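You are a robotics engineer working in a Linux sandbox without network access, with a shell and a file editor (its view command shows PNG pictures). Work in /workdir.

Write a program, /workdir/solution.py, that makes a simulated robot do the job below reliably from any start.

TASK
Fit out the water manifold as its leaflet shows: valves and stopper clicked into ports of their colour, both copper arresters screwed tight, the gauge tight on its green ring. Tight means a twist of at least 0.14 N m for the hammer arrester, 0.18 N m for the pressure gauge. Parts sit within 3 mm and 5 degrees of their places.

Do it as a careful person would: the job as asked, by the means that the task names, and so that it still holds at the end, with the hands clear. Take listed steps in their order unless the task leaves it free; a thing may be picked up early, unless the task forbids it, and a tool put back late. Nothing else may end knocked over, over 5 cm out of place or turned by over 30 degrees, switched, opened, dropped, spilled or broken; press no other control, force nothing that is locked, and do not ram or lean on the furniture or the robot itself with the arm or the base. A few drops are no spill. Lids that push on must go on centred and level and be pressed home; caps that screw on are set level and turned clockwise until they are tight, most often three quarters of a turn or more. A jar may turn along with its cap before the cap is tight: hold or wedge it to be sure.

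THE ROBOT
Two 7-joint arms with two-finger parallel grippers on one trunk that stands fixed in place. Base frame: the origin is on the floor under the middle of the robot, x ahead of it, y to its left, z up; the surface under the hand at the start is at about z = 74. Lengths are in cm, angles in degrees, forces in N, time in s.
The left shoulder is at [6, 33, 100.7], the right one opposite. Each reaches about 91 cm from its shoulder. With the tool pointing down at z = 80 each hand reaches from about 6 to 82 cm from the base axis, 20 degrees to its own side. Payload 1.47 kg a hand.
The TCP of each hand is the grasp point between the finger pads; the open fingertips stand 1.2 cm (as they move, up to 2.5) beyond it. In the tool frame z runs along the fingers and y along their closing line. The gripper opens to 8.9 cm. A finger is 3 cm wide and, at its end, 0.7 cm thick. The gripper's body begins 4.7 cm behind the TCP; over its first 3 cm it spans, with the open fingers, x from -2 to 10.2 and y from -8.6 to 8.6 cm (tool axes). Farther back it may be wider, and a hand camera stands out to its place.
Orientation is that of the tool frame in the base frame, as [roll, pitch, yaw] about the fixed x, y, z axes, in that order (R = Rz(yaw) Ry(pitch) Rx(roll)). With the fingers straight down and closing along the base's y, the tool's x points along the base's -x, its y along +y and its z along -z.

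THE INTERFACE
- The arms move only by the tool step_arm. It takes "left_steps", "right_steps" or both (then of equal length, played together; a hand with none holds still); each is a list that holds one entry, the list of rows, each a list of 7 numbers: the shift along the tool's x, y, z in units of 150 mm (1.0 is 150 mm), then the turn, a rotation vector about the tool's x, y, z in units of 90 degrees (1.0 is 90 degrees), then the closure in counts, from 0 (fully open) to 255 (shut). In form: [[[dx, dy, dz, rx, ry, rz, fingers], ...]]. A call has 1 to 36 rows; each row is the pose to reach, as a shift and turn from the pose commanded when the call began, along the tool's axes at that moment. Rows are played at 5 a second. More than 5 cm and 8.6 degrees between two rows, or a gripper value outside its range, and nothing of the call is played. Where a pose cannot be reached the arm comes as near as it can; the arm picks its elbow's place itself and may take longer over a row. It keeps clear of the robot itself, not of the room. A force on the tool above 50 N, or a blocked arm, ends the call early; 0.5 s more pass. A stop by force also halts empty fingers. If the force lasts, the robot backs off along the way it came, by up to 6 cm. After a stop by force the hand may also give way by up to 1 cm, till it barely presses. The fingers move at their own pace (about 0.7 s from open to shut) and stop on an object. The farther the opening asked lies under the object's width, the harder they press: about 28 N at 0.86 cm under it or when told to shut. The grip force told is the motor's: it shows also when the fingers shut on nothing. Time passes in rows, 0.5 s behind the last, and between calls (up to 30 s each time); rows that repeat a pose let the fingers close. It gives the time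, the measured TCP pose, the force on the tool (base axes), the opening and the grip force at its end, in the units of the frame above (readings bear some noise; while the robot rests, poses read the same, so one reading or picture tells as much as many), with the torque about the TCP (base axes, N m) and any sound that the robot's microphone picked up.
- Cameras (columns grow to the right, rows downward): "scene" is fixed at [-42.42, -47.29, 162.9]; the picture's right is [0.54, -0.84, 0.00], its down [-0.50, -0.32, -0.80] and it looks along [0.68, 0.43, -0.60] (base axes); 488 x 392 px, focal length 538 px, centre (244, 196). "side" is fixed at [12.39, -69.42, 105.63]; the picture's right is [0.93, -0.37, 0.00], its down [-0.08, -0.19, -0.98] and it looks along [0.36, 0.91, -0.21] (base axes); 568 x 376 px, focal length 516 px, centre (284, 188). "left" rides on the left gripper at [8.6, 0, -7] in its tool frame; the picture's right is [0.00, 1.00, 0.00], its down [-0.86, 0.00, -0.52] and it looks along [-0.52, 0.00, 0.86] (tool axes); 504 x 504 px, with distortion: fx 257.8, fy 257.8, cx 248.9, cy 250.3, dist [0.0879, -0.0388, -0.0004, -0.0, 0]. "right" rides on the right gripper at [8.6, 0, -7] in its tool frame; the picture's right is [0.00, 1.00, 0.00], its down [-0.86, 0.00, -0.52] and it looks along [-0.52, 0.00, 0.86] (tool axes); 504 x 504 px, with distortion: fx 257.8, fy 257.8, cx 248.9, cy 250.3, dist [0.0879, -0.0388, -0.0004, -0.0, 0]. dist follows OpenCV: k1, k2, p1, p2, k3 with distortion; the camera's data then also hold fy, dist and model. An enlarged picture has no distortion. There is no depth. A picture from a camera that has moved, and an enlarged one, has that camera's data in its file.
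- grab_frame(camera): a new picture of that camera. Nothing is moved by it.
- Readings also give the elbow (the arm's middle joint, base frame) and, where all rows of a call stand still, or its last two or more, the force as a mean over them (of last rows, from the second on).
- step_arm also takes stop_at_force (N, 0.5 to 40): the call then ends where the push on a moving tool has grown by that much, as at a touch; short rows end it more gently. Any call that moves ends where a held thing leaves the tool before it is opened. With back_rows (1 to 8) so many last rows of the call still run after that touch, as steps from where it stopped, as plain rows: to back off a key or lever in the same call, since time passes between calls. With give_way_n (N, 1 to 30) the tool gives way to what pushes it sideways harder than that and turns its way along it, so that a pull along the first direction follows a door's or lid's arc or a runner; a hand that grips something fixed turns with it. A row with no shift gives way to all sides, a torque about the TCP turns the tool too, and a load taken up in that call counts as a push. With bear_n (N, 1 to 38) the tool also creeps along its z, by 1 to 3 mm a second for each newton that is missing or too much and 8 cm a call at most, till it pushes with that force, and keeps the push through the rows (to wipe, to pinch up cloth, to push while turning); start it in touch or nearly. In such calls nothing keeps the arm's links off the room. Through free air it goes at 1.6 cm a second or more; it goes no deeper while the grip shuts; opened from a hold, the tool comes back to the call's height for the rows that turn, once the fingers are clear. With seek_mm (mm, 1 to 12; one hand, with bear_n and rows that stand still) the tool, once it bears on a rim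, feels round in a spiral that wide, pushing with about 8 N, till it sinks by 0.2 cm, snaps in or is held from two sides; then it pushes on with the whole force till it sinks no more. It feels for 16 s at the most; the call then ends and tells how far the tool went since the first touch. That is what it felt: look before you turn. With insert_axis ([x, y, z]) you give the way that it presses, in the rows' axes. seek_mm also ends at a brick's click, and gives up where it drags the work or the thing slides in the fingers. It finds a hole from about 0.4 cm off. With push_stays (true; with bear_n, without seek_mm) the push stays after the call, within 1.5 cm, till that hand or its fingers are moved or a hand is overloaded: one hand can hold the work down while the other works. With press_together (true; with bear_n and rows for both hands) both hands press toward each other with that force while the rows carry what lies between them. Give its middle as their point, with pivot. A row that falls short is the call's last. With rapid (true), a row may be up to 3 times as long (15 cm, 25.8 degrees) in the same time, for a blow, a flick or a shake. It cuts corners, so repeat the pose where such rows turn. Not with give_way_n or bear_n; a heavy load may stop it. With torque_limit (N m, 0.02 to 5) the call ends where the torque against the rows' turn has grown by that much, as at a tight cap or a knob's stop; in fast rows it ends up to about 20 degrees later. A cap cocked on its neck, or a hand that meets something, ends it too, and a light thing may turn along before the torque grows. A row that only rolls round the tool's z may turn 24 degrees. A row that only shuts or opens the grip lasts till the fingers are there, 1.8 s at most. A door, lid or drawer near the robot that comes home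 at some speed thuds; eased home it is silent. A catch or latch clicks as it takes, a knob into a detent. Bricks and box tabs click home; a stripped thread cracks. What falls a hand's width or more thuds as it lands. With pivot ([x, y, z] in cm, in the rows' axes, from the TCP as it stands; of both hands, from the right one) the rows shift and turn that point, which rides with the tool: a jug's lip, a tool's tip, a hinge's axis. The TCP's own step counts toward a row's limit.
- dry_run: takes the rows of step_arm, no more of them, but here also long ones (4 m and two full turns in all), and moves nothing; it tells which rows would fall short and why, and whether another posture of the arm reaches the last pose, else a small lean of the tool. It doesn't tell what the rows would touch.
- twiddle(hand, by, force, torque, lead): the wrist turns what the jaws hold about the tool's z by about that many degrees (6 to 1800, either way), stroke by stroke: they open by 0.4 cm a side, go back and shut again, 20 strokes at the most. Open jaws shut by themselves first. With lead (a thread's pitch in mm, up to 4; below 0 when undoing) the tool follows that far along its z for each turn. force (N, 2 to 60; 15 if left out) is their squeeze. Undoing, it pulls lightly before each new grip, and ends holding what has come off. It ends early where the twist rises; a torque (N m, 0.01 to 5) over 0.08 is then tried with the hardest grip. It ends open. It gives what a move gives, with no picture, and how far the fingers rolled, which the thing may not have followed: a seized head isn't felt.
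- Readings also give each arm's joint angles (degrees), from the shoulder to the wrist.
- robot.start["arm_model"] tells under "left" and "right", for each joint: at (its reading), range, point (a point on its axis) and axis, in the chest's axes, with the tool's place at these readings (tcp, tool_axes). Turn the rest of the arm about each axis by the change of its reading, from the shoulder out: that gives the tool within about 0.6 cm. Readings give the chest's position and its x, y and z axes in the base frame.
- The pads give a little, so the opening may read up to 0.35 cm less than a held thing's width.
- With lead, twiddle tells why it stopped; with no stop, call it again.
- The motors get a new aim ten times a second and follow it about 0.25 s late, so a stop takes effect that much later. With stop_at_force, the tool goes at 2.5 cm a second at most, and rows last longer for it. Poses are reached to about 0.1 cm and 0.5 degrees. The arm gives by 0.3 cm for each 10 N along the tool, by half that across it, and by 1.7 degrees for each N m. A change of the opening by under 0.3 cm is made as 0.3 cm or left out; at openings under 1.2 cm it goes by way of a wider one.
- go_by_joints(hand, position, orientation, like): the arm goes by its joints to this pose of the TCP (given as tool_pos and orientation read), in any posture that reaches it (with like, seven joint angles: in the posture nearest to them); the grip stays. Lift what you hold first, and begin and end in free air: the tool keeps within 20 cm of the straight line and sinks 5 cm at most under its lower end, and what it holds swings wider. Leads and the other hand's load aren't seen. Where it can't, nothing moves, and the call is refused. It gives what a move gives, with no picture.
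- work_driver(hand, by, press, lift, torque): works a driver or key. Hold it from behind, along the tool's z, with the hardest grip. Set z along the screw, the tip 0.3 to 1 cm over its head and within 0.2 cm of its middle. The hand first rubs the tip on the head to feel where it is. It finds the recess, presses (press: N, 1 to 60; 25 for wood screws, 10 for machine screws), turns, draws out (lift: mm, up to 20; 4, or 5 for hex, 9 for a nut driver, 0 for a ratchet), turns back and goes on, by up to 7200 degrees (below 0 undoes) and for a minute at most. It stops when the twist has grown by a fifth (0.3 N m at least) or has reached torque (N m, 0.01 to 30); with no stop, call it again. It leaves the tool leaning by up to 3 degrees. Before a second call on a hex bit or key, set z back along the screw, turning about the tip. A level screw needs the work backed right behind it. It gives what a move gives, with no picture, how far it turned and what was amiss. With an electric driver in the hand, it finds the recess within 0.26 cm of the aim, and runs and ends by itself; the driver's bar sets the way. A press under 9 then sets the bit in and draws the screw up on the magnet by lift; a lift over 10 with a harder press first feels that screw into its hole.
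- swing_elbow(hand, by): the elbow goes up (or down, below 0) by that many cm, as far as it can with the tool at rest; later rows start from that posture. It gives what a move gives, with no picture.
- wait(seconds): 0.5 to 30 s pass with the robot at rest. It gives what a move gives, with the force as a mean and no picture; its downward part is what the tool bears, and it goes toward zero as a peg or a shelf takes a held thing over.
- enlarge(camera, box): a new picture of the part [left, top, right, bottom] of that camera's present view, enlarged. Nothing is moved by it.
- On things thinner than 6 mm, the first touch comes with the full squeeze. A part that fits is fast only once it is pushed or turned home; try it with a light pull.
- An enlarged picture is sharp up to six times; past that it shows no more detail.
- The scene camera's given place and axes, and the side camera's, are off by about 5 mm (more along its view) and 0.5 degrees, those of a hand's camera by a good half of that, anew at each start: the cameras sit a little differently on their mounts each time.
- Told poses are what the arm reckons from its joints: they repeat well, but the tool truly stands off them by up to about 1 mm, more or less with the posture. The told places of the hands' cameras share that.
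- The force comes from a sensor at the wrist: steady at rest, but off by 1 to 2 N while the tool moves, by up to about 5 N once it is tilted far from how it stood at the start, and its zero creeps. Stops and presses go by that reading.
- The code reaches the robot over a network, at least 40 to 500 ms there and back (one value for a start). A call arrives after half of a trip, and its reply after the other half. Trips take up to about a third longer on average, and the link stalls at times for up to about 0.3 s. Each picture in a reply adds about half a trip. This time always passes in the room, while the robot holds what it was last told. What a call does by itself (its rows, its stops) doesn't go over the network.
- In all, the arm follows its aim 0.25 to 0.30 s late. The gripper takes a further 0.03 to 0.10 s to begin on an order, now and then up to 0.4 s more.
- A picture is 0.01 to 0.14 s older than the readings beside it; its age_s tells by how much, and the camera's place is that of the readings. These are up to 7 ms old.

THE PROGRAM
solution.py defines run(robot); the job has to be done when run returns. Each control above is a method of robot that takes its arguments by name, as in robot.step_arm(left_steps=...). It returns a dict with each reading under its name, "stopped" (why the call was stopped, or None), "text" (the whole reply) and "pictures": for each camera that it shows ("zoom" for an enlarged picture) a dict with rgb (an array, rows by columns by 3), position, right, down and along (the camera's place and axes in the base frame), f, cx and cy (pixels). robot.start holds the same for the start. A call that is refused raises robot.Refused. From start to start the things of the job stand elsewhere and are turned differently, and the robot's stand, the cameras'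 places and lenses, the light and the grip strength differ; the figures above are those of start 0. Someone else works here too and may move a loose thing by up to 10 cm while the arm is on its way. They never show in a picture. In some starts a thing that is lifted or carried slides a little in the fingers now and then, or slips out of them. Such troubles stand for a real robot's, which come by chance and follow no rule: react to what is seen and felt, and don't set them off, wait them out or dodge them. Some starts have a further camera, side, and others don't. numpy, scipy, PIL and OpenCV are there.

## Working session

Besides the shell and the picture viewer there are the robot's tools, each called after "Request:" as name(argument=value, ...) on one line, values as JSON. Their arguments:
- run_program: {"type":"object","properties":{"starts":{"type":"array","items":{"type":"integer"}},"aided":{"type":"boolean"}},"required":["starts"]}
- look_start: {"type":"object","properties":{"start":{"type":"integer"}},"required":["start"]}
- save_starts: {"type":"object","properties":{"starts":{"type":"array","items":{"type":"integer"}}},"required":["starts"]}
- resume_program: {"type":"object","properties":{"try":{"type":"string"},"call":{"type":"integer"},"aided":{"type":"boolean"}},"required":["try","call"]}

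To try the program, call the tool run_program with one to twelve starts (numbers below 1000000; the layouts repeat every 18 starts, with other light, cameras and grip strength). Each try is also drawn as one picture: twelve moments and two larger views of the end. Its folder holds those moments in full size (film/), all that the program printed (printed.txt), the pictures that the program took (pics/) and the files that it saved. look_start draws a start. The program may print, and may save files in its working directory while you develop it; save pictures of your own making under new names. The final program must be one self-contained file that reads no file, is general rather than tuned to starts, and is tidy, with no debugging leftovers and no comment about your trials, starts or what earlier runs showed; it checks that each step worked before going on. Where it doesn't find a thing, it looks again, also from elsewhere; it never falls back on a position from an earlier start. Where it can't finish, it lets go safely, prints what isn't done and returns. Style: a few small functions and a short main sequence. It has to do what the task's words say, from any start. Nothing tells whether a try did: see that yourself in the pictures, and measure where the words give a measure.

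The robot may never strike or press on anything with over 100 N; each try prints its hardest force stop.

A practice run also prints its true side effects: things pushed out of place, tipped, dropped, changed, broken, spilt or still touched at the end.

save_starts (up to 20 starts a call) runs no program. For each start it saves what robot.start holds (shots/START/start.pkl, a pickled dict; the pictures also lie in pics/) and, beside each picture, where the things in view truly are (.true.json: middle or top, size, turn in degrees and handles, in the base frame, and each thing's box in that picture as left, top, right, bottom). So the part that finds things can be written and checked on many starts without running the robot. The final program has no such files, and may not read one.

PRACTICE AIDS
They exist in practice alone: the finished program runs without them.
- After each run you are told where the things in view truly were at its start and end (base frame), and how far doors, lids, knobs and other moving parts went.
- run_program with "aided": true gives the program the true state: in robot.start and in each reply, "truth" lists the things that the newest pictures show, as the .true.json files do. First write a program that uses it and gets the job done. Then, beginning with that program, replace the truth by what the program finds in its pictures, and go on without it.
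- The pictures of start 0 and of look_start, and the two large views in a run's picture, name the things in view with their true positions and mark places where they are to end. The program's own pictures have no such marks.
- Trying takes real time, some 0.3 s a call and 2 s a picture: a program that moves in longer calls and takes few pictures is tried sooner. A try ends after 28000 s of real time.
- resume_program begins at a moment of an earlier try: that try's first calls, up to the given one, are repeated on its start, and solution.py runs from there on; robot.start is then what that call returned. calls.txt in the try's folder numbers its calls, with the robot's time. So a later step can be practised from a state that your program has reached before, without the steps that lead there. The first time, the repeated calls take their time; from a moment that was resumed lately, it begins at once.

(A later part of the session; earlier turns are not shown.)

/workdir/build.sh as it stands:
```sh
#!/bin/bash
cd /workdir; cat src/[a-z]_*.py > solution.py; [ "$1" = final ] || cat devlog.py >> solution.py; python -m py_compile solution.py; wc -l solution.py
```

```bash
cd /workdir; cat src/e_plan.py devlog.py; cat lg.sh; ./build.sh
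```

```text
# ---------------------------------------------------------------- planning

LIFT, PROUD = 10.5, 0.5
YAWS = np.arange(0, 360, 15.0)
PAD_SPOTS = grid((-1.2, -0.8, 0, 0.8, 1.2), [0], (0.6, 1.15, 1.65, 1.95, 2.2))
Way = namedtuple("Way", "cost arm place axes width opening posture")


def cheapest(ways):
    return min(ways, key=lambda way: way.cost, default=None)


def tilt_cost(tilt):
    return (tilt / 10) ** 2 + 2.5 * np.maximum(np.abs(tilt) - 48, 0)


def ways_to(arms, targets, axes, spots, width, skip, cost):
    """For each turn of the tool, the best way to bring a spot of it down on its target, round a part of this width."""
    bench = arms[0].bench
    place = targets[..., None, :] - spots @ axes.transpose(0, 2, 1)
    openings = np.minimum(width + np.array([1.4, 0.8, 0.4]), OPEN)
    room = np.array([np.minimum(bench.hand_gap(place, axes[:, None], opening, skip), (opening - width) / 2)
                     for opening in openings])
    opening, room = openings[room.argmax(0)], np.minimum(room.max(0), bench.hand_gap(place, axes[:, None], width, skip) + 0.1)
    cost = np.where(room > max(0.12 - 0.06 * len(bench.failures), -0.2), cost + 90 * (0.7 - room), np.inf)
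    for failure in bench.failures:
        cost += 60 * (np.linalg.norm(place - failure.place, axis=2) < 2) * ((axes * failure.axes).sum((1, 2)) > 2.9)[:, None]
    best = np.flatnonzero(np.isfinite(cost.min(1)))
    best = best, cost[best].argmin(1)
    place, axes, opening, cost = place[best], axes[best[0]], opening[best], cost[best]
    ways = []
    for arm in arms:
        q, strain = arm.postures(place, axes, LIFT)
        ways += [Way(cost[k] + strain[k] + 20 * arm.parked(), arm, place[k], axes[k], width, opening[k], q[k])
                 for k in np.flatnonzero(np.isfinite(strain))]
    return ways


def grips_at(arms, part, height, width, yaws, step, skip):
    """The ways to take the part at this height from its tip, with the jaws level."""
    yaw, tilt = grid(yaws, np.arange(-45, 61, step)).T
    axes, target = hand_axes(yaw, tilt), part.at(height)
    edge = np.minimum(PAD_HALF - np.abs(PAD_SPOTS[:, 0]), FINGERTIP - PAD_SPOTS[:, 2])
    off_palm = ((part.hull() - target) @ axes[..., 2].T).min(0)[:, None] + PAD_SPOTS[:, 2] > -4.3
    cost = np.where(off_palm, tilt_cost(tilt)[:, None] + 70 * np.maximum(0.9 - edge, 0), np.inf)
    return ways_to(arms, target, axes, PAD_SPOTS, width, skip, cost)


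def grips(arms, part):
    """The ways to take the part, best first: square on its head, from end to end, or else askew or by its collar."""
    kind, across = part.kind, bearing(part.axis) + np.array([0, 180])
    yaws, step = (YAWS, 15) if abs(part.axis[2]) > 0.97 else (across, 5)
    ways = grips_at(arms, part, kind.hold, 2 * kind.radius, yaws, step, part)
    if abs(part.axis[2]) < 0.35:
        ways += grips_at(arms, part, kind.length / 2, kind.length, across + 90, 15, part)
    if all(way.cost > 120 for way in ways):
        for (radius, low, top, _), skew in product([bit for bit in kind.cylinders if bit[0] > 1], np.arange(-30, 31, 10)):
            width = np.abs(level(skew)) @ [2 * radius, min(top - low, 2 * PAD_HALF), 0] + 0.2
            ways += [way._replace(cost=way.cost + 20 + abs(skew))
                     for way in grips_at(arms, part, (low + top) / 2, width, across + skew, 10, None)]
    return sorted(ways, key=lambda way: way.cost)


def upright_tilt(held, limit=63):
    """The tilt of the hand that stands the held part on its tip; None if that is over the limit."""
    tilt = np.degrees(np.arctan2(held.axis[0], -held.axis[2]))
    return tilt if abs(held.axis[1]) < 0.5 and abs(tilt) < limit else None


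def seatings(arm, held, width, goal, skip=None):
    """The ways to set the held part on its seat, where it stands proud until it is made fast."""
    tilt = upright_tilt(held, 72)
    if tilt is None:
        return []
    return ways_to([arm], goal.head + PROUD * UP, hand_axes(YAWS, tilt), held.head[None], width, skip, tilt_cost(tilt))


def direct_grip(ways, part, goal):
    """The best of these grips from which the part can go straight to its seat, if there is one."""
    best, least, known = None, np.inf, {}
    for way in ways:
        held = part.pinched(way.place, way.axes)
        if way.cost < least and len(known) < 40 and way.width == 2 * part.kind.radius and upright_tilt(held) is not None:
            key = way.arm, round(upright_tilt(held) / 5), *np.round(held.head * 2)
            if key not in known:
                known[key] = cheapest(seatings(way.arm, held, way.width, goal, part))
            if known[key] and way.cost + known[key].cost < least:
                best, least = way, way.cost + known[key].cost
    return best


def free_spots(arm, count=5):
    """The places on the bench with the most room round them, and each one's cost."""
    bench, around = arm.bench, np.vstack([circle(radius, 0.5, 16)[0] for radius in (1, 3, 5)])
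    spots = bench.place(grid(np.arange(FRONT_X + 7, 4, 2), np.arange(-32, WALL_Y - 11, 2), [0]))
    room = bench.gap(spots[:, None] + around, steep=20, cap=3)
    cost, chosen = -25 * room + 0.5 * np.linalg.norm(spots - arm.place, axis=1), []
    for k in np.argsort(cost):
        if room[k] > -1 and all(np.linalg.norm(spots[k] - spots[j]) > 5 for j in chosen):
            chosen.append(k)
    return spots[chosen[:count]], cost[chosen[:count]]


def layings(arm, fitter):
    """The ways to put the held part down so that the arm fitter can take it well."""
    held, kind = arm.held, arm.held.kind
    tilt = upright_tilt(held) if kind.length < 2.5 * kind.radius else None
    if tilt is None:
        tilt = np.degrees(np.arctan(held.axis[2] / held.axis[0]) if abs(held.axis[1]) < 0.5 else np.arcsin(arm.axes[2, 0]))
        tilt -= 90 * np.sign(tilt) * (abs(tilt) > 62)
    upright = hand_axes(0, tilt)
    height = max(-underside(kind, np.zeros(3), upright @ held.axis),
                 0.1 - ((hand_points(arm.width)[0] - held.head) @ upright[2]).min())
    spots, cost = free_spots(arm)
    which, yaw = grid(range(len(spots)), YAWS).T
    heads, axes, cost = spots[which.astype(int)] + (height + 0.05) * UP, hand_axes(yaw, tilt), cost[which.astype(int)]
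    if abs((upright @ held.axis)[2]) < 0.5:
        after = hand_axes(bearing(-axes @ held.axis), 45)
        place = heads - after @ [-0.8, 0, 1.65] + 0.3 * UP
        cost = cost + np.minimum(fitter.postures(place, after, LIFT)[1] + 300 * (arm.bench.hand_gap(place, after, 5) < 0.5), 300)
    return ways_to([arm], heads, axes, held.head[None], arm.width, None, cost[:, None])


def strokes(arms, goal):
    """The best way to take the part on its seat for turning, and how far the hand can turn it clockwise."""
    best, least, width, top = None, np.inf, 2 * goal.kind.radius, goal.at(goal.kind.length + 0.5)
    for tilt in (0, -12, 12, -24, 24, -36, 36):
        free = arms[0].bench.hand_gap(top, hand_axes(YAWS, tilt), width + 0.9, goal) > 0.25
        for arm in arms if 2.5 * abs(tilt) < least else ():
            first, strain = arm.postures(np.tile(top, (len(YAWS), 1)), hand_axes(YAWS, tilt), LIFT)
            q, going, arc = first, np.isfinite(strain), np.zeros(len(YAWS))
            for step in range(9):
                last, (q, reached) = q, arm.chain.inverse(top, hand_axes(YAWS - 15 * step, tilt), q, 6)
                going &= reached & np.roll(free, step) & (arm.limb_room(q, arm.other.home) > 0) & (np.abs(q - last).max(1) < 50)
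                arc[going] = 15 * step
            cost = np.where(arc >= 30, strain + 2.5 * abs(tilt) + 1.2 * (120 - arc) + 10 * arm.parked(), np.inf)
            k = cost.argmin()
            if cost[k] < least:
                best, least = (Way(cost[k], arm, top, hand_axes(YAWS[k], tilt), width, width + 0.9, first[k]), arc[k]), cost[k]
    if best is None:
        raise Trouble(f"no room to turn the {goal.kind.name}")
    return best


# ---- dev wrapper
import time as _time, traceback as _tb, functools as _ft, builtins as _bi
np.set_printoptions(precision=2, suppress=True, linewidth=200)
_LOG = open("log.txt", "w"); _S = dict(t=0, truth=[], depth=0, pics=0, bench=None)
def _log(*a): _bi.print(f"{_S['t']:6.1f}", " " * _S['depth'], *a, file=_LOG, flush=True)
def print(*a): _log("PRINT", *a); _bi.print(int(_S['t']), *[str(x)[:110] for x in a])
def _fmt(v):
    b = _S['bench']
    if isinstance(v, Part): return f"<{v.kind.name} {b.local(v.head) if v.head[2] > 50 else v.head} {v.axis} {v.score:.2f}{_err(v) if v.head[2] > 50 else ''}>"
    if isinstance(v, Way): return f"<{v.arm and v.arm.side} c{v.cost:.0f} {b.local(v.place)} yaw{bearing(v.axes[:,0]):.0f} tilt{np.degrees(np.arcsin(v.axes[2,0])):.0f} w{v.width:.1f}/{v.opening:.1f} q{np.round(v.posture).astype(int).tolist()}>"
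    if isinstance(v, Kind): return v.name
    if isinstance(v, Arm): return v.side
    if isinstance(v, tuple): return " ".join(map(_fmt, v))
    if isinstance(v, list): return "" if v and isinstance(v[0], Arm) else f"[{len(v)}]" + (_fmt(v[0]) if v and isinstance(v[0], Way) else "")
    if isinstance(v, np.ndarray) and v.shape == (3,) and v[2] > 50 and b.origin is not None: return str(b.local(v))
    return f"{v:.2f}" if isinstance(v, float) else "" if isinstance(v, (Bench, dict)) else str(v)
def _err(p):
    key = {"red valve": "cartridge", "blue valve": "cartridge"}.get(p.kind.name, p.kind.name)
    c = [t for t in _S['truth'] if key in t['name']]
    if not c: return ""
    m = p.at(p.kind.length / 2); t = min(c, key=lambda t: np.linalg.norm(m - t['centre']))
    return f" err{m - t['centre']} tilt{np.degrees(np.arccos(p.axis[2])):.0f}/{t['tilt']}"
def _wrap(name):
    f = globals()[name]
    def g(*a, **k):
        if name == "sight_held": _prior = a[0].held.moved(a[0].place, a[0].axes)
        _log(name, _fmt(a)); _S['depth'] += 1; t0 = _time.process_time()
        try: r = f(*a, **k)
        finally: _S['depth'] -= 1
        if name == "sight_held": _log("HELD prior", _fmt(_prior), "seen", _fmt(a[0].held.moved(a[0].place, a[0].axes)))
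        elif name == "survey": [_log("  stock", _fmt(p)) for p in _S['bench'].loose]; _log("  block", _S['bench'].block and _fmt(_S['bench'].block[0].top))
        elif name == "measure": _log("= origin", _S['bench'].origin, _S['bench'].yaw, [x.eye_error for x in a[0]])
        elif r is not None: _log("=", _fmt(r), f"({_time.process_time() - t0:.1f}s)")
        return r
    globals()[name] = g
for _n in "measure survey look_closely shows_on_seat fasten press pick lay_down insert screw grips direct_grip strokes sight_again sight_held fit".split(): _wrap(_n)
_bf = best_fit
_m = match
def match(*a):
    r = _m(*a)
    if len(r) == 1: _log("  prior score", r, [_m(*a[:3], [v], a[4]) for v in a[3]])
    return r
def best_fit(*a):
    r = _bf(*a)
    if len(a[2]) == 1 or a[3].__name__ != "unsupported": _log("  fit", _fmt(r))
    return r
_T0 = Arm.tighten
def _T1(s, *a):
    r = _T0(s, *a); _log("TIGHTEN", round(float(r), 2)); return r
Arm.tighten = _T1
_B0 = Bench.__init__
def _B1(s): _B0(s); _S['bench'] = s
Bench.__init__ = _B1
class _Robot:
    def __init__(s, r): s.r, s.start, s.Refused, s.n = r, r.start, r.Refused, 0
    def __getattr__(s, name):
        def call(**k):
            s.n += 1
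            try: r = getattr(s.r, name)(**k)
            except s.Refused as e: _log("REFUSED", name, e); raise
            _S['t'] = r.get('time', _S['t']); b = _S['bench']
            if r.get('truth'): _S['truth'] = r['truth']
            if _S['pics'] > 260: raise RuntimeError("picture cap")
            if name == "enlarge": _S['pics'] += 1; _log(f"#{s.n} pic{_S['pics']}", k['camera']); return r
            h = k.get('hand') or ('left' if 'left_steps' in k else 'right'); p = np.array(r[h + '_tool_pos'])
            opts = {a: v for a, v in k.items() if a in ('bear_n', 'stop_at_force', 'torque_limit', 'seek_mm')}
            extra = f"dq{np.abs(np.array(k['like']) - r[h + '_joint angles']).max():.0f}" if 'like' in k else f"F{r[h + '_force']} T{r[h + '_ft_torque'][2]}"
            _log(f"#{s.n} {name[:4]} {h[0]}", b.local(p) if b.origin is not None else p, r[h + '_orientation'], f"w{r[h + '_width']}", extra, opts or "", (r['stopped'] or "").split("; the comm")[0][-70:], r.get('heard') or "")
            if r['stopped'] and ('block' in r['stopped'] or '50' in r['stopped'] or name != 'step_arm') or 'crack' in str(r.get('heard')): print("!!", s.n, name, r['stopped'], r.get('heard'))
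            return r
        return call
_run = run
def run(robot):
    t0 = _time.time()
    try: _run(_Robot(robot))
    except Exception: _log(_tb.format_exc()); _bi.print(_tb.format_exc()[-600:])
    print("END fitted", len(_S['bench'].fitted), "pics", _S['pics'], "cpu", int(_time.process_time()), "real", int(_time.time() - t0), "MB", __import__("resource").getrusage(0).ru_maxrss // 1024)
#!/bin/bash
# lg.sh RUN FROM TO [width]: compact log between times
awk -v a=$2 -v b=$3 '$1+0>=a && $1+0<=b' runs/$1/log.txt | grep -v -E "^ *[0-9.]+ +(#[0-9]+ pic|grips|direct_grip|sight_again|look_closely|= True)" | sed -E 's/ +/ /g; s/\[ /[/g; s/, /,/g; s/ q\[[^]]*\]//; s/red valve/R/g; s/blue valve/B/g; s/\{.stop_at_force.: ([0-9]+)\}/saf\1/; s/[0-9]+ \((left|right) hand\): the force on the tool changed by as much as was asked/STOP/' | cut -c1-${4:-170}
1407 solution.py
```

```bash
free -m; nproc; cat /sys/fs/cgroup/memory.max 2>/dev/null
```

```text
               total        used        free      shared  buff/cache   available
Mem:            3984         294        3733          13         161        3690
Swap:              0           0           0
2
```

Request:
run_program(starts=[20,23,25,26,27,28,29,34], aided=true)

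```text
start 20: the program ran to its end; ended at 1100 s after 651 calls; force stops 0; side effects: none; picture: runs/022_start20/film.png
truly, at the start (base frame, cm): sealing ring middle [52.5, -11.8, 74.4], turned 159.0 degrees; valve cartridge middle [30.9, 13.5, 75.4], turned 47.0 degrees; valve cartridge middle [34.2, 5.1, 75.3], turned 126.0 degrees; valve cartridge middle [48.3, -0.9, 76.2], turned 0.0 degrees; blanking stopper middle [29.5, 21.9, 75.2], turned -142.0 degrees; valve cartridge middle [49.5, 37.9, 75.3], turned 143.0 degrees; valve cartridge middle [48.1, 25.5, 76.2], turned -134.0 degrees; valve cartridge middle [39.9, 42.8, 75.4], turned 1.0 degrees; valve cartridge middle [42.0, -2.5, 75.4], turned 82.0 degrees; hammer arrester middle [28.7, -1.3, 75.2], turned 90.0 degrees; hammer arrester middle [35.4, -9.1, 75.3], turned -91.0 degrees; pressure gauge middle [44.3, -18.5, 76.2], turned 34.0 degrees; valve block middle [38.3, 18.5, 75.0], turned -90.0 degrees; green mailer left inner wall middle [45.0, -34.1, 74.1], turned to 0.0 degrees (shut 90.0, open 0.0); green mailer left wall top middle [45.0, -37.5, 74.1], turned to 0.0 degrees (shut 90.0, open 0.0); key tin middle [60.0, -34.0, 74.8], turned -87.0 degrees
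truly, at the end (base frame, cm): sealing ring middle [52.7, -3.7, 79.0], turned 174.0 degrees; valve cartridge middle [52.6, 23.0, 80.4], turned 176.0 degrees; valve cartridge middle [59.4, 17.8, 80.4], turned 111.0 degrees; valve cartridge middle [52.6, 12.6, 80.4], turned -119.0 degrees; blanking stopper middle [59.4, 12.6, 79.8], turned 166.0 degrees; valve cartridge middle [59.4, 7.4, 80.4], turned 90.0 degrees; valve cartridge middle [52.6, 7.4, 80.4], turned -157.0 degrees; valve cartridge middle [52.6, 17.8, 80.4], turned 68.0 degrees; valve cartridge middle [59.4, 23.0, 80.4], turned 166.0 degrees; hammer arrester middle [52.6, 1.6, 82.5], turned 129.0 degrees; hammer arrester middle [59.4, 1.6, 82.5], turned -19.0 degrees; pressure gauge middle [52.6, -3.8, 81.6], turned 86.0 degrees
truly, parts that move: green mailer left inner wall turns from 90 (shut) to 0 (open) degrees: 0 at the start, 0 to 0 on the way, 0 at the end; green mailer left wall top turns from 90 (shut) to 0 (open) degrees: 0 at the start, 0 to 0 on the way, 0 at the end; green mailer left outer wall turns from 90 (shut) to 0 (open) degrees: -0 at the start, -0 to -0 on the way, -0 at the end; green mailer left front ear turns from 90 (shut) to 0 (open) degrees: -0 at the start, -0 to -0 on the way, -0 at the end
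1100 END fitted 12 pics 98 cpu 55 real 1732 MB 294

start 23: the program ran to its end; ended at 1145 s after 706 calls; force stops 0; side effects: none; picture: runs/022_start23/film.png
truly, at the start (base frame, cm): sealing ring middle [37.0, 36.0, 74.4], turned -93.0 degrees; valve cartridge middle [50.5, 25.8, 76.0], turned -111.0 degrees; valve cartridge middle [50.5, 20.5, 75.3], turned 97.0 degrees; valve cartridge middle [53.8, 3.9, 77.1], turned 94.0 degrees; blanking stopper middle [36.5, 4.2, 75.2], turned -171.0 degrees; valve cartridge middle [43.2, 39.8, 75.3], turned 116.0 degrees; valve cartridge middle [40.6, 21.3, 76.9], turned -132.0 degrees; valve cartridge middle [53.0, -17.0, 75.4], turned 116.0 degrees; valve cartridge middle [51.5, 33.2, 75.3], turned -141.0 degrees; hammer arrester middle [55.3, 40.2, 75.3], turned 15.0 degrees; hammer arrester middle [49.0, -6.4, 75.3], turned -24.0 degrees; pressure gauge middle [42.9, -2.4, 76.2], turned -89.0 degrees; valve block middle [43.3, 18.5, 75.0], turned -90.0 degrees
truly, at the end (base frame, cm): sealing ring middle [57.6, -3.7, 79.0], turned 147.0 degrees; valve cartridge middle [57.6, 17.8, 80.4], turned 143.0 degrees; valve cartridge middle [64.4, 17.8, 80.4], turned -67.0 degrees; valve cartridge middle [57.6, 12.6, 80.4], turned 125.0 degrees; blanking stopper middle [64.4, 12.6, 79.8], turned 165.0 degrees; valve cartridge middle [64.4, 7.4, 80.4], turned 75.0 degrees; valve cartridge middle [57.6, 7.4, 80.4], turned -87.0 degrees; valve cartridge middle [57.6, 23.0, 80.4], turned -165.0 degrees; valve cartridge middle [64.4, 23.0, 80.4], turned 98.0 degrees; hammer arrester middle [64.4, 1.6, 82.5], turned -20.0 degrees; hammer arrester middle [57.6, 1.6, 82.5], turned 3.0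 degrees; pressure gauge middle [57.6, -3.8, 81.6], turned -32.0 degrees
truly, parts that move: green mailer left inner wall turns from 90 (shut) to 0 (open) degrees: 0 at the start, 0 to 0 on the way, 0 at the end; green mailer left wall top turns from 90 (shut) to 0 (open) degrees: 0 at the start, 0 to 0 on the way, 0 at the end; green mailer left front ear turns from 90 (shut) to 0 (open) degrees: -0 at the start, -0 to -0 on the way, -0 at the end; green mailer left outer wall turns from 90 (shut) to 0 (open) degrees: -0 at the start, -0 to -0 on the way, -0 at the end; green mailer left back ear turns from 90 (shut) to 0 (open) degrees: 0 at the start, 0 to 0 on the way, 0 at the end; green mailer left lid wing turns from 90 (shut) to 0 (open) degrees: 0 at the start, 0 to 0 on the way, 0 at the end
474 blue valve, attempt 1: the blue valve did not come free
1145 END fitted 12 pics 108 cpu 69 real 1821 MB 294

start 25: the program ran to its end; ended at 1269 s after 747 calls; force stops 1, the hardest at 50 N; side effects: none; picture: runs/022_start25/film.png
truly, at the start (base frame, cm): sealing ring middle [37.1, -5.3, 74.4], turned 17.0 degrees; valve cartridge middle [48.8, 39.1, 75.4], turned -141.0 degrees; valve cartridge middle [36.7, 36.9, 75.3], turned 140.0 degrees; valve cartridge middle [41.2, 8.7, 75.4], turned 127.0 degrees; blanking stopper middle [34.3, -13.9, 75.2], turned -21.0 degrees; valve cartridge middle [26.5, 17.6, 75.4], turned 55.0 degrees; valve cartridge middle [34.8, 3.5, 75.4], turned 95.0 degrees; valve cartridge middle [28.6, 2.6, 75.4], turned -147.0 degrees; valve cartridge middle [40.1, 26.5, 75.4], turned -93.0 degrees; hammer arrester middle [45.7, -17.2, 75.3], turned 72.0 degrees; hammer arrester middle [28.9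, -14.6, 75.3], turned 1.0 degrees; pressure gauge middle [29.8, -6.0, 76.2], turned 115.0 degrees; valve block middle [33.3, 18.5, 75.0], turned -90.0 degrees; green mailer left inner wall middle [40.0, -34.1, 74.1], turned to 0.0 degrees (shut 90.0, open 0.0); green mailer left wall top middle [40.0, -37.5, 74.1], turned to 0.0 degrees (shut 90.0, open 0.0); leaflet middle [76.2, 1.1, 87.3], turned -98.0 degrees
truly, at the end (base frame, cm): sealing ring middle [47.6, -3.8, 79.0], turned 18.0 degrees; valve cartridge middle [47.6, 7.4, 80.4], turned -158.0 degrees; valve cartridge middle [54.4, 7.4, 80.4], turned -143.0 degrees; valve cartridge middle [47.6, 17.8, 80.4], turned 111.0 degrees; blanking stopper middle [54.4, 12.6, 79.8], turned 164.0 degrees; valve cartridge middle [54.4, 23.0, 80.4], turned 23.0 degrees; valve cartridge middle [47.6, 12.6, 80.4], turned -134.0 degrees; valve cartridge middle [47.6, 23.0, 80.4], turned -119.0 degrees; valve cartridge middle [54.4, 17.8, 80.4], turned -38.0 degrees; hammer arrester middle [47.6, 1.6, 82.5], turned 69.0 degrees; hammer arrester middle [54.4, 1.6, 82.5], turned 128.0 degrees; pressure gauge middle [47.6, -3.8, 81.6], turned 48.0 degrees; green mailer left front ear middle [31.0, -41.9, 74.1], turned to -0.0 degrees (shut 90.0, open 0.0)
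truly, parts that move: green mailer left inner wall turns from 90 (shut) to 0 (open) degrees: 0 at the start, 0 to 0 on the way, 0 at the end; green mailer left wall top turns from 90 (shut) to 0 (open) degrees: 0 at the start, 0 to 0 on the way, 0 at the end; green mailer left outer wall turns from 90 (shut) to 0 (open) degrees: -0 at the start, -0 to -0 on the way, -0 at the end; green mailer left front ear turns from 90 (shut) to 0 (open) degrees: -0 at the start, -0 to -0 on the way, -0 at the end; green mailer left back ear turns from 90 (shut) to 0 (open) degrees: 0 at the start, 0 to 0 on the way, 0 at the end
244 !! 138 go_by_joints stopped (left hand): the held thing left the tool; the commanded pose is now the measured one thud
244 red valve, attempt 1: the red valve slipped out of the fingers
471 blue valve, attempt 1: the blue valve was not gripped well
852 !! 494 step_arm stopped in row 1 (left hand): the force on the tool passed its limit at 50 N (the readings are from after the  snap
1268 END fitted 12 pics 130 cpu 73 real 2068 MB 298

start 26: the program ran to its end; ended at 1146 s after 659 calls; force stops 0; side effects: none; picture: runs/022_start26/film.png
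truly, at the start (base frame, cm): sealing ring middle [45.8, -13.7, 74.4], turned 149.0 degrees; valve cartridge middle [31.1, 33.7, 75.4], turned 174.0 degrees; valve cartridge middle [24.8, 13.1, 75.3], turned 171.0 degrees; valve cartridge middle [35.5, -21.0, 75.3], turned -129.0 degrees; blanking stopper middle [42.0, 39.3, 75.2], turned 30.0 degrees; valve cartridge middle [26.7, 2.5, 75.4], turned 63.0 degrees; valve cartridge middle [40.7, 7.6, 75.3], turned 180.0 degrees; valve cartridge middle [25.8, 21.9, 75.4], turned 67.0 degrees; valve cartridge middle [40.4, -1.0, 75.3], turned -131.0 degrees; hammer arrester middle [51.2, 32.0, 75.3], turned 91.0 degrees; hammer arrester middle [31.1, -3.2, 75.3], turned 115.0 degrees; pressure gauge middle [41.0, -5.3, 76.2], turned -55.0 degrees; valve block middle [33.3, 18.5, 75.0], turned -90.0 degrees; green mailer left inner wall middle [40.0, -34.1, 74.1], turned to 0.0 degrees (shut 90.0, open 0.0); key tin middle [55.0, -34.0, 74.8], turned -87.0 degrees; green mailer left wall top middle [40.0, -37.5, 74.1], turned to 0.0 degrees (shut 90.0, open 0.0)
truly, at the end (base frame, cm): sealing ring middle [47.6, -3.8, 79.0], turned 148.0 degrees; valve cartridge middle [47.6, 23.0, 80.4], turned -117.0 degrees; valve cartridge middle [54.4, 23.0, 80.4], turned -173.0 degrees; valve cartridge middle [47.6, 12.6, 80.4], turned -137.0 degrees; blanking stopper middle [54.4, 12.6, 79.8], turned -93.0 degrees; valve cartridge middle [54.4, 17.8, 80.4], turned -121.0 degrees; valve cartridge middle [47.6, 7.4, 80.4], turned -160.0 degrees; valve cartridge middle [47.6, 17.8, 80.4], turned -134.0 degrees; valve cartridge middle [54.4, 7.4, 80.4], turned 98.0 degrees; hammer arrester middle [47.6, 1.6, 82.5], turned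 -170.0 degrees; hammer arrester middle [54.4, 1.6, 82.5], turned 129.0 degrees; pressure gauge middle [47.6, -3.8, 81.6], turned -3.0 degrees; green mailer left front ear middle [31.0, -41.9, 74.1], turned to -0.0 degrees (shut 90.0, open 0.0)
truly, parts that move: green mailer left inner wall turns from 90 (shut) to 0 (open) degrees: 0 at the start, 0 to 0 on the way, 0 at the end; green mailer left wall top turns from 90 (shut) to 0 (open) degrees: 0 at the start, 0 to 0 on the way, 0 at the end; green mailer left outer wall turns from 90 (shut) to 0 (open) degrees: -0 at the start, -0 to -0 on the way, -0 at the end; green mailer left front ear turns from 90 (shut) to 0 (open) degrees: -0 at the start, -0 to -0 on the way, -0 at the end
1145 END fitted 12 pics 93 cpu 58 real 1887 MB 281

start 27: the program ran to its end; ended at 1300 s after 770 calls; force stops 0; side effects: none; picture: runs/022_start27/film.png
truly, at the start (base frame, cm): sealing ring middle [37.3, -13.2, 74.4], turned -57.0 degrees; valve cartridge middle [42.2, 20.1, 75.9], turned -176.0 degrees; valve cartridge middle [52.8, 33.7, 75.4], turned -17.0 degrees; valve cartridge middle [32.7, 35.6, 75.3], turned 130.0 degrees; blanking stopper middle [26.0, 16.6, 75.2], turned 170.0 degrees; valve cartridge middle [44.0, 31.8, 75.4], turned -68.0 degrees; valve cartridge middle [27.3, 1.8, 75.4], turned 84.0 degrees; valve cartridge middle [36.3, -23.2, 75.4], turned 61.0 degrees; valve cartridge middle [40.6, -2.1, 75.3], turned -180.0 degrees; hammer arrester middle [34.7, 0.8, 75.3], turned -148.0 degrees; hammer arrester middle [23.9, 8.2, 75.3], turned -29.0 degrees; pressure gauge middle [24.5, -6.0, 76.2], turned -130.0 degrees; valve block middle [33.3, 18.5, 75.0],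 turned -90.0 degrees; green mailer left inner wall middle [40.0, -34.1, 74.1], turned to 0.0 degrees (shut 90.0, open 0.0); leaflet middle [79.8, 13.3, 87.3], turned -89.0 degrees; green mailer left wall top middle [40.0, -37.5, 74.1], turned to 0.0 degrees (shut 90.0, open 0.0)
truly, at the end (base frame, cm): sealing ring middle [47.5, -3.8, 79.0], turned -58.0 degrees; valve cartridge middle [47.6, 12.6, 80.4], turned -135.0 degrees; valve cartridge middle [54.4, 7.4, 80.4], turned 38.0 degrees; valve cartridge middle [47.6, 7.4, 80.4], turned -135.0 degrees; blanking stopper middle [54.4, 12.6, 79.8], turned -67.0 degrees; valve cartridge middle [54.4, 23.0, 80.4], turned -37.0 degrees; valve cartridge middle [47.6, 23.0, 80.4], turned -119.0 degrees; valve cartridge middle [47.6, 17.8, 80.4], turned -169.0 degrees; valve cartridge middle [54.4, 17.8, 80.4], turned -111.0 degrees; hammer arrester middle [53.7, 1.5, 83.1], turned -146.0 degrees; hammer arrester middle [67.1, 3.4, 75.3], turned 145.0 degrees; pressure gauge middle [24.5, -6.0, 76.2], turned -130.0 degrees; leaflet middle [79.9, 13.4, 87.3], turned -89.0 degrees; key tin middle [55.0, -34.0, 74.8], turned -87.0 degrees; valve block middle [33.3, 18.5, 75.0], turned -90.0 degrees; green mailer left inner wall middle [40.0, -34.1, 74.1], turned to 0.0 degrees (shut 90.0, open 0.0)
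truly, parts that move: green mailer left inner wall turns from 90 (shut) to 0 (open) degrees: 0 at the start, 0 to 0 on the way, 0 at the end; green mailer left wall top turns from 90 (shut) to 0 (open) degrees: 0 at the start, 0 to 0 on the way, 0 at the end; green mailer left front ear turns from 90 (shut) to 0 (open) degrees: -0 at the start, -0 to -0 on the way, -0 at the end; green mailer left outer wall turns from 90 (shut) to 0 (open) degrees: -0 at the start, -0 to -0 on the way, -0 at the end; green mailer left back ear turns from 90 (shut) to 0 (open) degrees: 0 at the start, 0 to 0 on the way, 0 at the end; green mailer left lid wing turns from 90 (shut) to 0 (open) degrees: 0 at the start, 0 to 0 on the way, 0 at the end
800 ring, attempt 1: the ring was not gripped well
904 arrester, attempt 1: the arrester slipped out of the fingers
952 arrester, attempt 2: the arrester did not go in
1015 arrester, attempt 3: the arrester did not go in
1076 arrester, attempt 4: the arrester did not go in
1140 arrester, attempt 5: the arrester did not go in
1205 arrester, attempt 6: the arrester did not go in
1242 arrester, attempt 7: the arrester slipped out of the fingers
1295 arrester, attempt 8: the arrester did not go in
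1295 Stopped: the arrester could not be fitted. Not fitted: arrester, arrester, gauge
1299 !! 770 go_by_joints stopped (right hand): the held thing left the tool; the commanded pose is now the measured one thud
1299 END fitted 9 pics 169 cpu 94 real 2199 MB 325

start 28: the program ran to its end; ended at 1193 s after 667 calls; force stops 0; side effects: none; picture: runs/022_start28/film.png
truly, at the start (base frame, cm): sealing ring middle [27.2, 9.6, 74.4], turned -33.0 degrees; valve cartridge middle [32.0, 10.7, 75.4], turned -94.0 degrees; valve cartridge middle [48.0, 48.9, 75.3], turned 16.0 degrees; valve cartridge middle [40.3, 18.3, 75.3], turned 158.0 degrees; blanking stopper middle [32.5, 45.0, 75.2], turned -156.0 degrees; valve cartridge middle [26.7, 30.4, 75.4], turned 87.0 degrees; valve cartridge middle [37.0, 51.6, 75.4], turned -86.0 degrees; valve cartridge middle [40.6, 5.9, 75.3], turned 134.0 degrees; valve cartridge middle [39.6, 27.5, 75.4], turned 102.0 degrees; hammer arrester middle [37.3, 9.4, 75.3], turned 136.0 degrees; hammer arrester middle [38.5, -3.4, 75.3], turned -2.0 degrees; pressure gauge middle [32.3, 0.9, 76.2], turned -155.0 degrees; valve block middle [33.3, 28.5, 75.0], turned -90.0 degrees; leaflet middle [75.5, 21.4, 87.3], turned -83.0 degrees
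truly, at the end (base frame, cm): sealing ring middle [47.6, 6.2, 79.0], turned 11.0 degrees; valve cartridge middle [47.6, 33.0, 80.4], turned -116.0 degrees; valve cartridge middle [54.4, 33.0, 80.4], turned -80.0 degrees; valve cartridge middle [47.6, 17.4, 80.4], turned -142.0 degrees; blanking stopper middle [54.4, 22.6, 79.8], turned 165.0 degrees; valve cartridge middle [54.4, 17.4, 80.4], turned 37.0 degrees; valve cartridge middle [47.6, 27.8, 80.4], turned -142.0 degrees; valve cartridge middle [47.6, 22.6, 80.4], turned 102.0 degrees; valve cartridge middle [54.4, 27.8, 80.4], turned -38.0 degrees; hammer arrester middle [47.6, 11.6, 82.5], turned 161.0 degrees; hammer arrester middle [54.4, 11.6, 82.5], turned 9.0 degrees; pressure gauge middle [47.6, 6.2, 81.6], turned -107.0 degrees; valve block middle [33.3, 28.5, 75.0], turned -90.0 degrees; green mailer left front ear middle [31.0, -31.9, 74.1], turned to -0.0 degrees (shut 90.0, open 0.0)
truly, parts that move: green mailer left inner wall turns from 90 (shut) to 0 (open) degrees: 0 at the start, 0 to 0 on the way, 0 at the end; green mailer left front ear turns from 90 (shut) to 0 (open) degrees: -0 at the start, -0 to -0 on the way, -0 at the end; green mailer left wall top turns from 90 (shut) to 0 (open) degrees: 0 at the start, 0 to 0 on the way, 0 at the end; green mailer left outer wall turns from 90 (shut) to 0 (open) degrees: -0 at the start, -0 to -0 on the way, -0 at the end; green mailer left back ear turns from 90 (shut) to 0 (open) degrees: 0 at the start, 0 to 0 on the way, 0 at the end
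1193 END fitted 12 pics 100 cpu 69 real 1886 MB 284

start 29: the program ran to its end; ended at 1079 s after 628 calls; force stops 0; side effects: none; picture: runs/022_start29/film.png
truly, at the start (base frame, cm): sealing ring middle [51.0, 16.8, 74.4], turned -96.0 degrees; valve cartridge middle [54.0, 7.0, 77.1], turned 152.0 degrees; valve cartridge middle [41.6, 41.9, 75.4], turned 37.0 degrees; valve cartridge middle [56.3, 43.1, 75.3], turned 163.0 degrees; blanking stopper middle [34.7, 32.5, 75.1], turned 176.0 degrees; valve cartridge middle [38.5, 2.3, 75.3], turned 4.0 degrees; valve cartridge middle [35.8, 23.9, 75.4], turned -111.0 degrees; valve cartridge middle [60.8, -4.3, 75.3], turned -86.0 degrees; valve cartridge middle [47.6, 9.2, 75.4], turned -178.0 degrees; hammer arrester middle [45.3, 48.4, 75.3], turned -75.0 degrees; hammer arrester middle [48.7, 1.8, 75.3], turned 2.0 degrees; pressure gauge middle [45.5, -9.3, 76.2], turned 53.0 degrees; valve block middle [43.3, 23.5, 75.0], turned -90.0 degrees
truly, at the end (base frame, cm): sealing ring middle [57.6, 1.3, 79.0], turned -96.0 degrees; valve cartridge middle [57.6, 22.8, 80.4], turned -158.0 degrees; valve cartridge middle [64.4, 22.8, 80.4], turned 104.0 degrees; valve cartridge middle [57.6, 12.4, 80.4], turned 92.0 degrees; blanking stopper middle [64.4, 17.6, 79.8], turned 24.0 degrees; valve cartridge middle [64.4, 12.4, 80.4], turned 59.0 degrees; valve cartridge middle [57.6, 17.6, 80.4], turned -156.0 degrees; valve cartridge middle [57.6, 28.0, 80.4], turned -141.0 degrees; valve cartridge middle [64.4, 28.0, 80.4], turned -109.0 degrees; hammer arrester middle [57.6, 6.6, 82.5], turned 21.0 degrees; hammer arrester middle [64.4, 6.6, 82.5], turned -4.0 degrees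; pressure gauge middle [57.6, 1.2, 81.6], turned 105.0 degrees
truly, parts that move: green mailer left inner wall turns from 90 (shut) to 0 (open) degrees: 0 at the start, 0 to 0 on the way, 0 at the end; green mailer left wall top turns from 90 (shut) to 0 (open) degrees: 0 at the start, 0 to 0 on the way, 0 at the end; green mailer left front ear turns from 90 (shut) to 0 (open) degrees: -0 at the start, -0 to -0 on the way, -0 at the end; green mailer left outer wall turns from 90 (shut) to 0 (open) degrees: -0 at the start, -0 to -0 on the way, -0 at the end
1079 END fitted 12 pics 89 cpu 58 real 1720 MB 280

start 34: the program ran to its end; ended at 1491 s after 802 calls; force stops 0; side effects: none; picture: runs/022_start34/film.png
truly, at the start (base frame, cm): sealing ring middle [45.6, -2.6, 74.4], turned -87.0 degrees; valve cartridge middle [61.0, 20.2, 75.4], turned -116.0 degrees; valve cartridge middle [45.2, 7.5, 75.3], turned 167.0 degrees; valve cartridge middle [60.6, 14.4, 75.3], turned 166.0 degrees; blanking stopper middle [49.3, 34.4, 75.2], turned -132.0 degrees; valve cartridge middle [57.4, 5.0, 75.4], turned 177.0 degrees; valve cartridge middle [44.7, 14.2, 75.4], turned 162.0 degrees; valve cartridge middle [64.7, 28.1, 75.8], turned 62.0 degrees; valve cartridge middle [59.9, 39.2, 75.4], turned 166.0 degrees; hammer arrester middle [56.9, -3.7, 75.3], turned -7.0 degrees; hammer arrester middle [50.6, 3.2, 75.3], turned -8.0 degrees; pressure gauge middle [58.3, -12.1, 76.2], turned 13.0 degrees; valve block middle [53.3, 18.5, 75.0], turned -90.0 degrees
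truly, at the end (base frame, cm): sealing ring middle [67.7, -3.7, 79.0], turned -102.0 degrees; valve cartridge middle [67.6, 23.0, 80.4], turned 174.0 degrees; valve cartridge middle [74.3, 7.5, 80.9], turned -155.0 degrees; valve cartridge middle [67.6, 7.4, 80.4], turned -141.0 degrees; blanking stopper middle [74.4, 12.6, 79.8], turned 161.0 degrees; valve cartridge middle [74.3, 17.8, 80.8], turned 144.0 degrees; valve cartridge middle [67.6, 12.6, 80.4], turned -120.0 degrees; valve cartridge middle [67.6, 17.8, 80.4], turned -157.0 degrees; valve cartridge middle [74.4, 23.0, 80.4], turned -105.0 degrees; hammer arrester middle [74.4, 1.6, 82.5], turned 11.0 degrees; hammer arrester middle [67.6, 1.6, 82.5], turned 25.0 degrees; pressure gauge middle [67.6, -3.8, 81.6], turned -54.0 degrees; side window middle [-10.0, 55.6, 108.5], slid to -0.0 (shut 0.0, open 30.0)
truly, parts that move: side window slides from 0 (shut) to 300 (open) mm: -0 at the start, -0 to -0 on the way, -0 at the end; green mailer left inner wall turns from 90 (shut) to 0 (open) degrees: 0 at the start, 0 to 0 on the way, 0 at the end; green mailer left wall top turns from 90 (shut) to 0 (open) degrees: 0 at the start, 0 to 0 on the way, 0 at the end; green mailer left front ear turns from 90 (shut) to 0 (open) degrees: -0 at the start, -0 to -0 on the way, -0 at the end; green mailer left outer wall turns from 90 (shut) to 0 (open) degrees: -0 at the start, -0 to -0 on the way, -0 at the end; green mailer left back ear turns from 90 (shut) to 0 (open) degrees: 0 at the start, 0 to 0 on the way, 0 at the end
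260 red valve, attempt 1: it is not home
633 blue valve, attempt 1: the blue valve did not come free
761 blue valve, attempt 1: there is no way to grip the blue valve
827 blue valve, attempt 1: there is no way to grip the blue valve
1490 END fitted 12 pics 112 cpu 102 real 2361 MB 282
```

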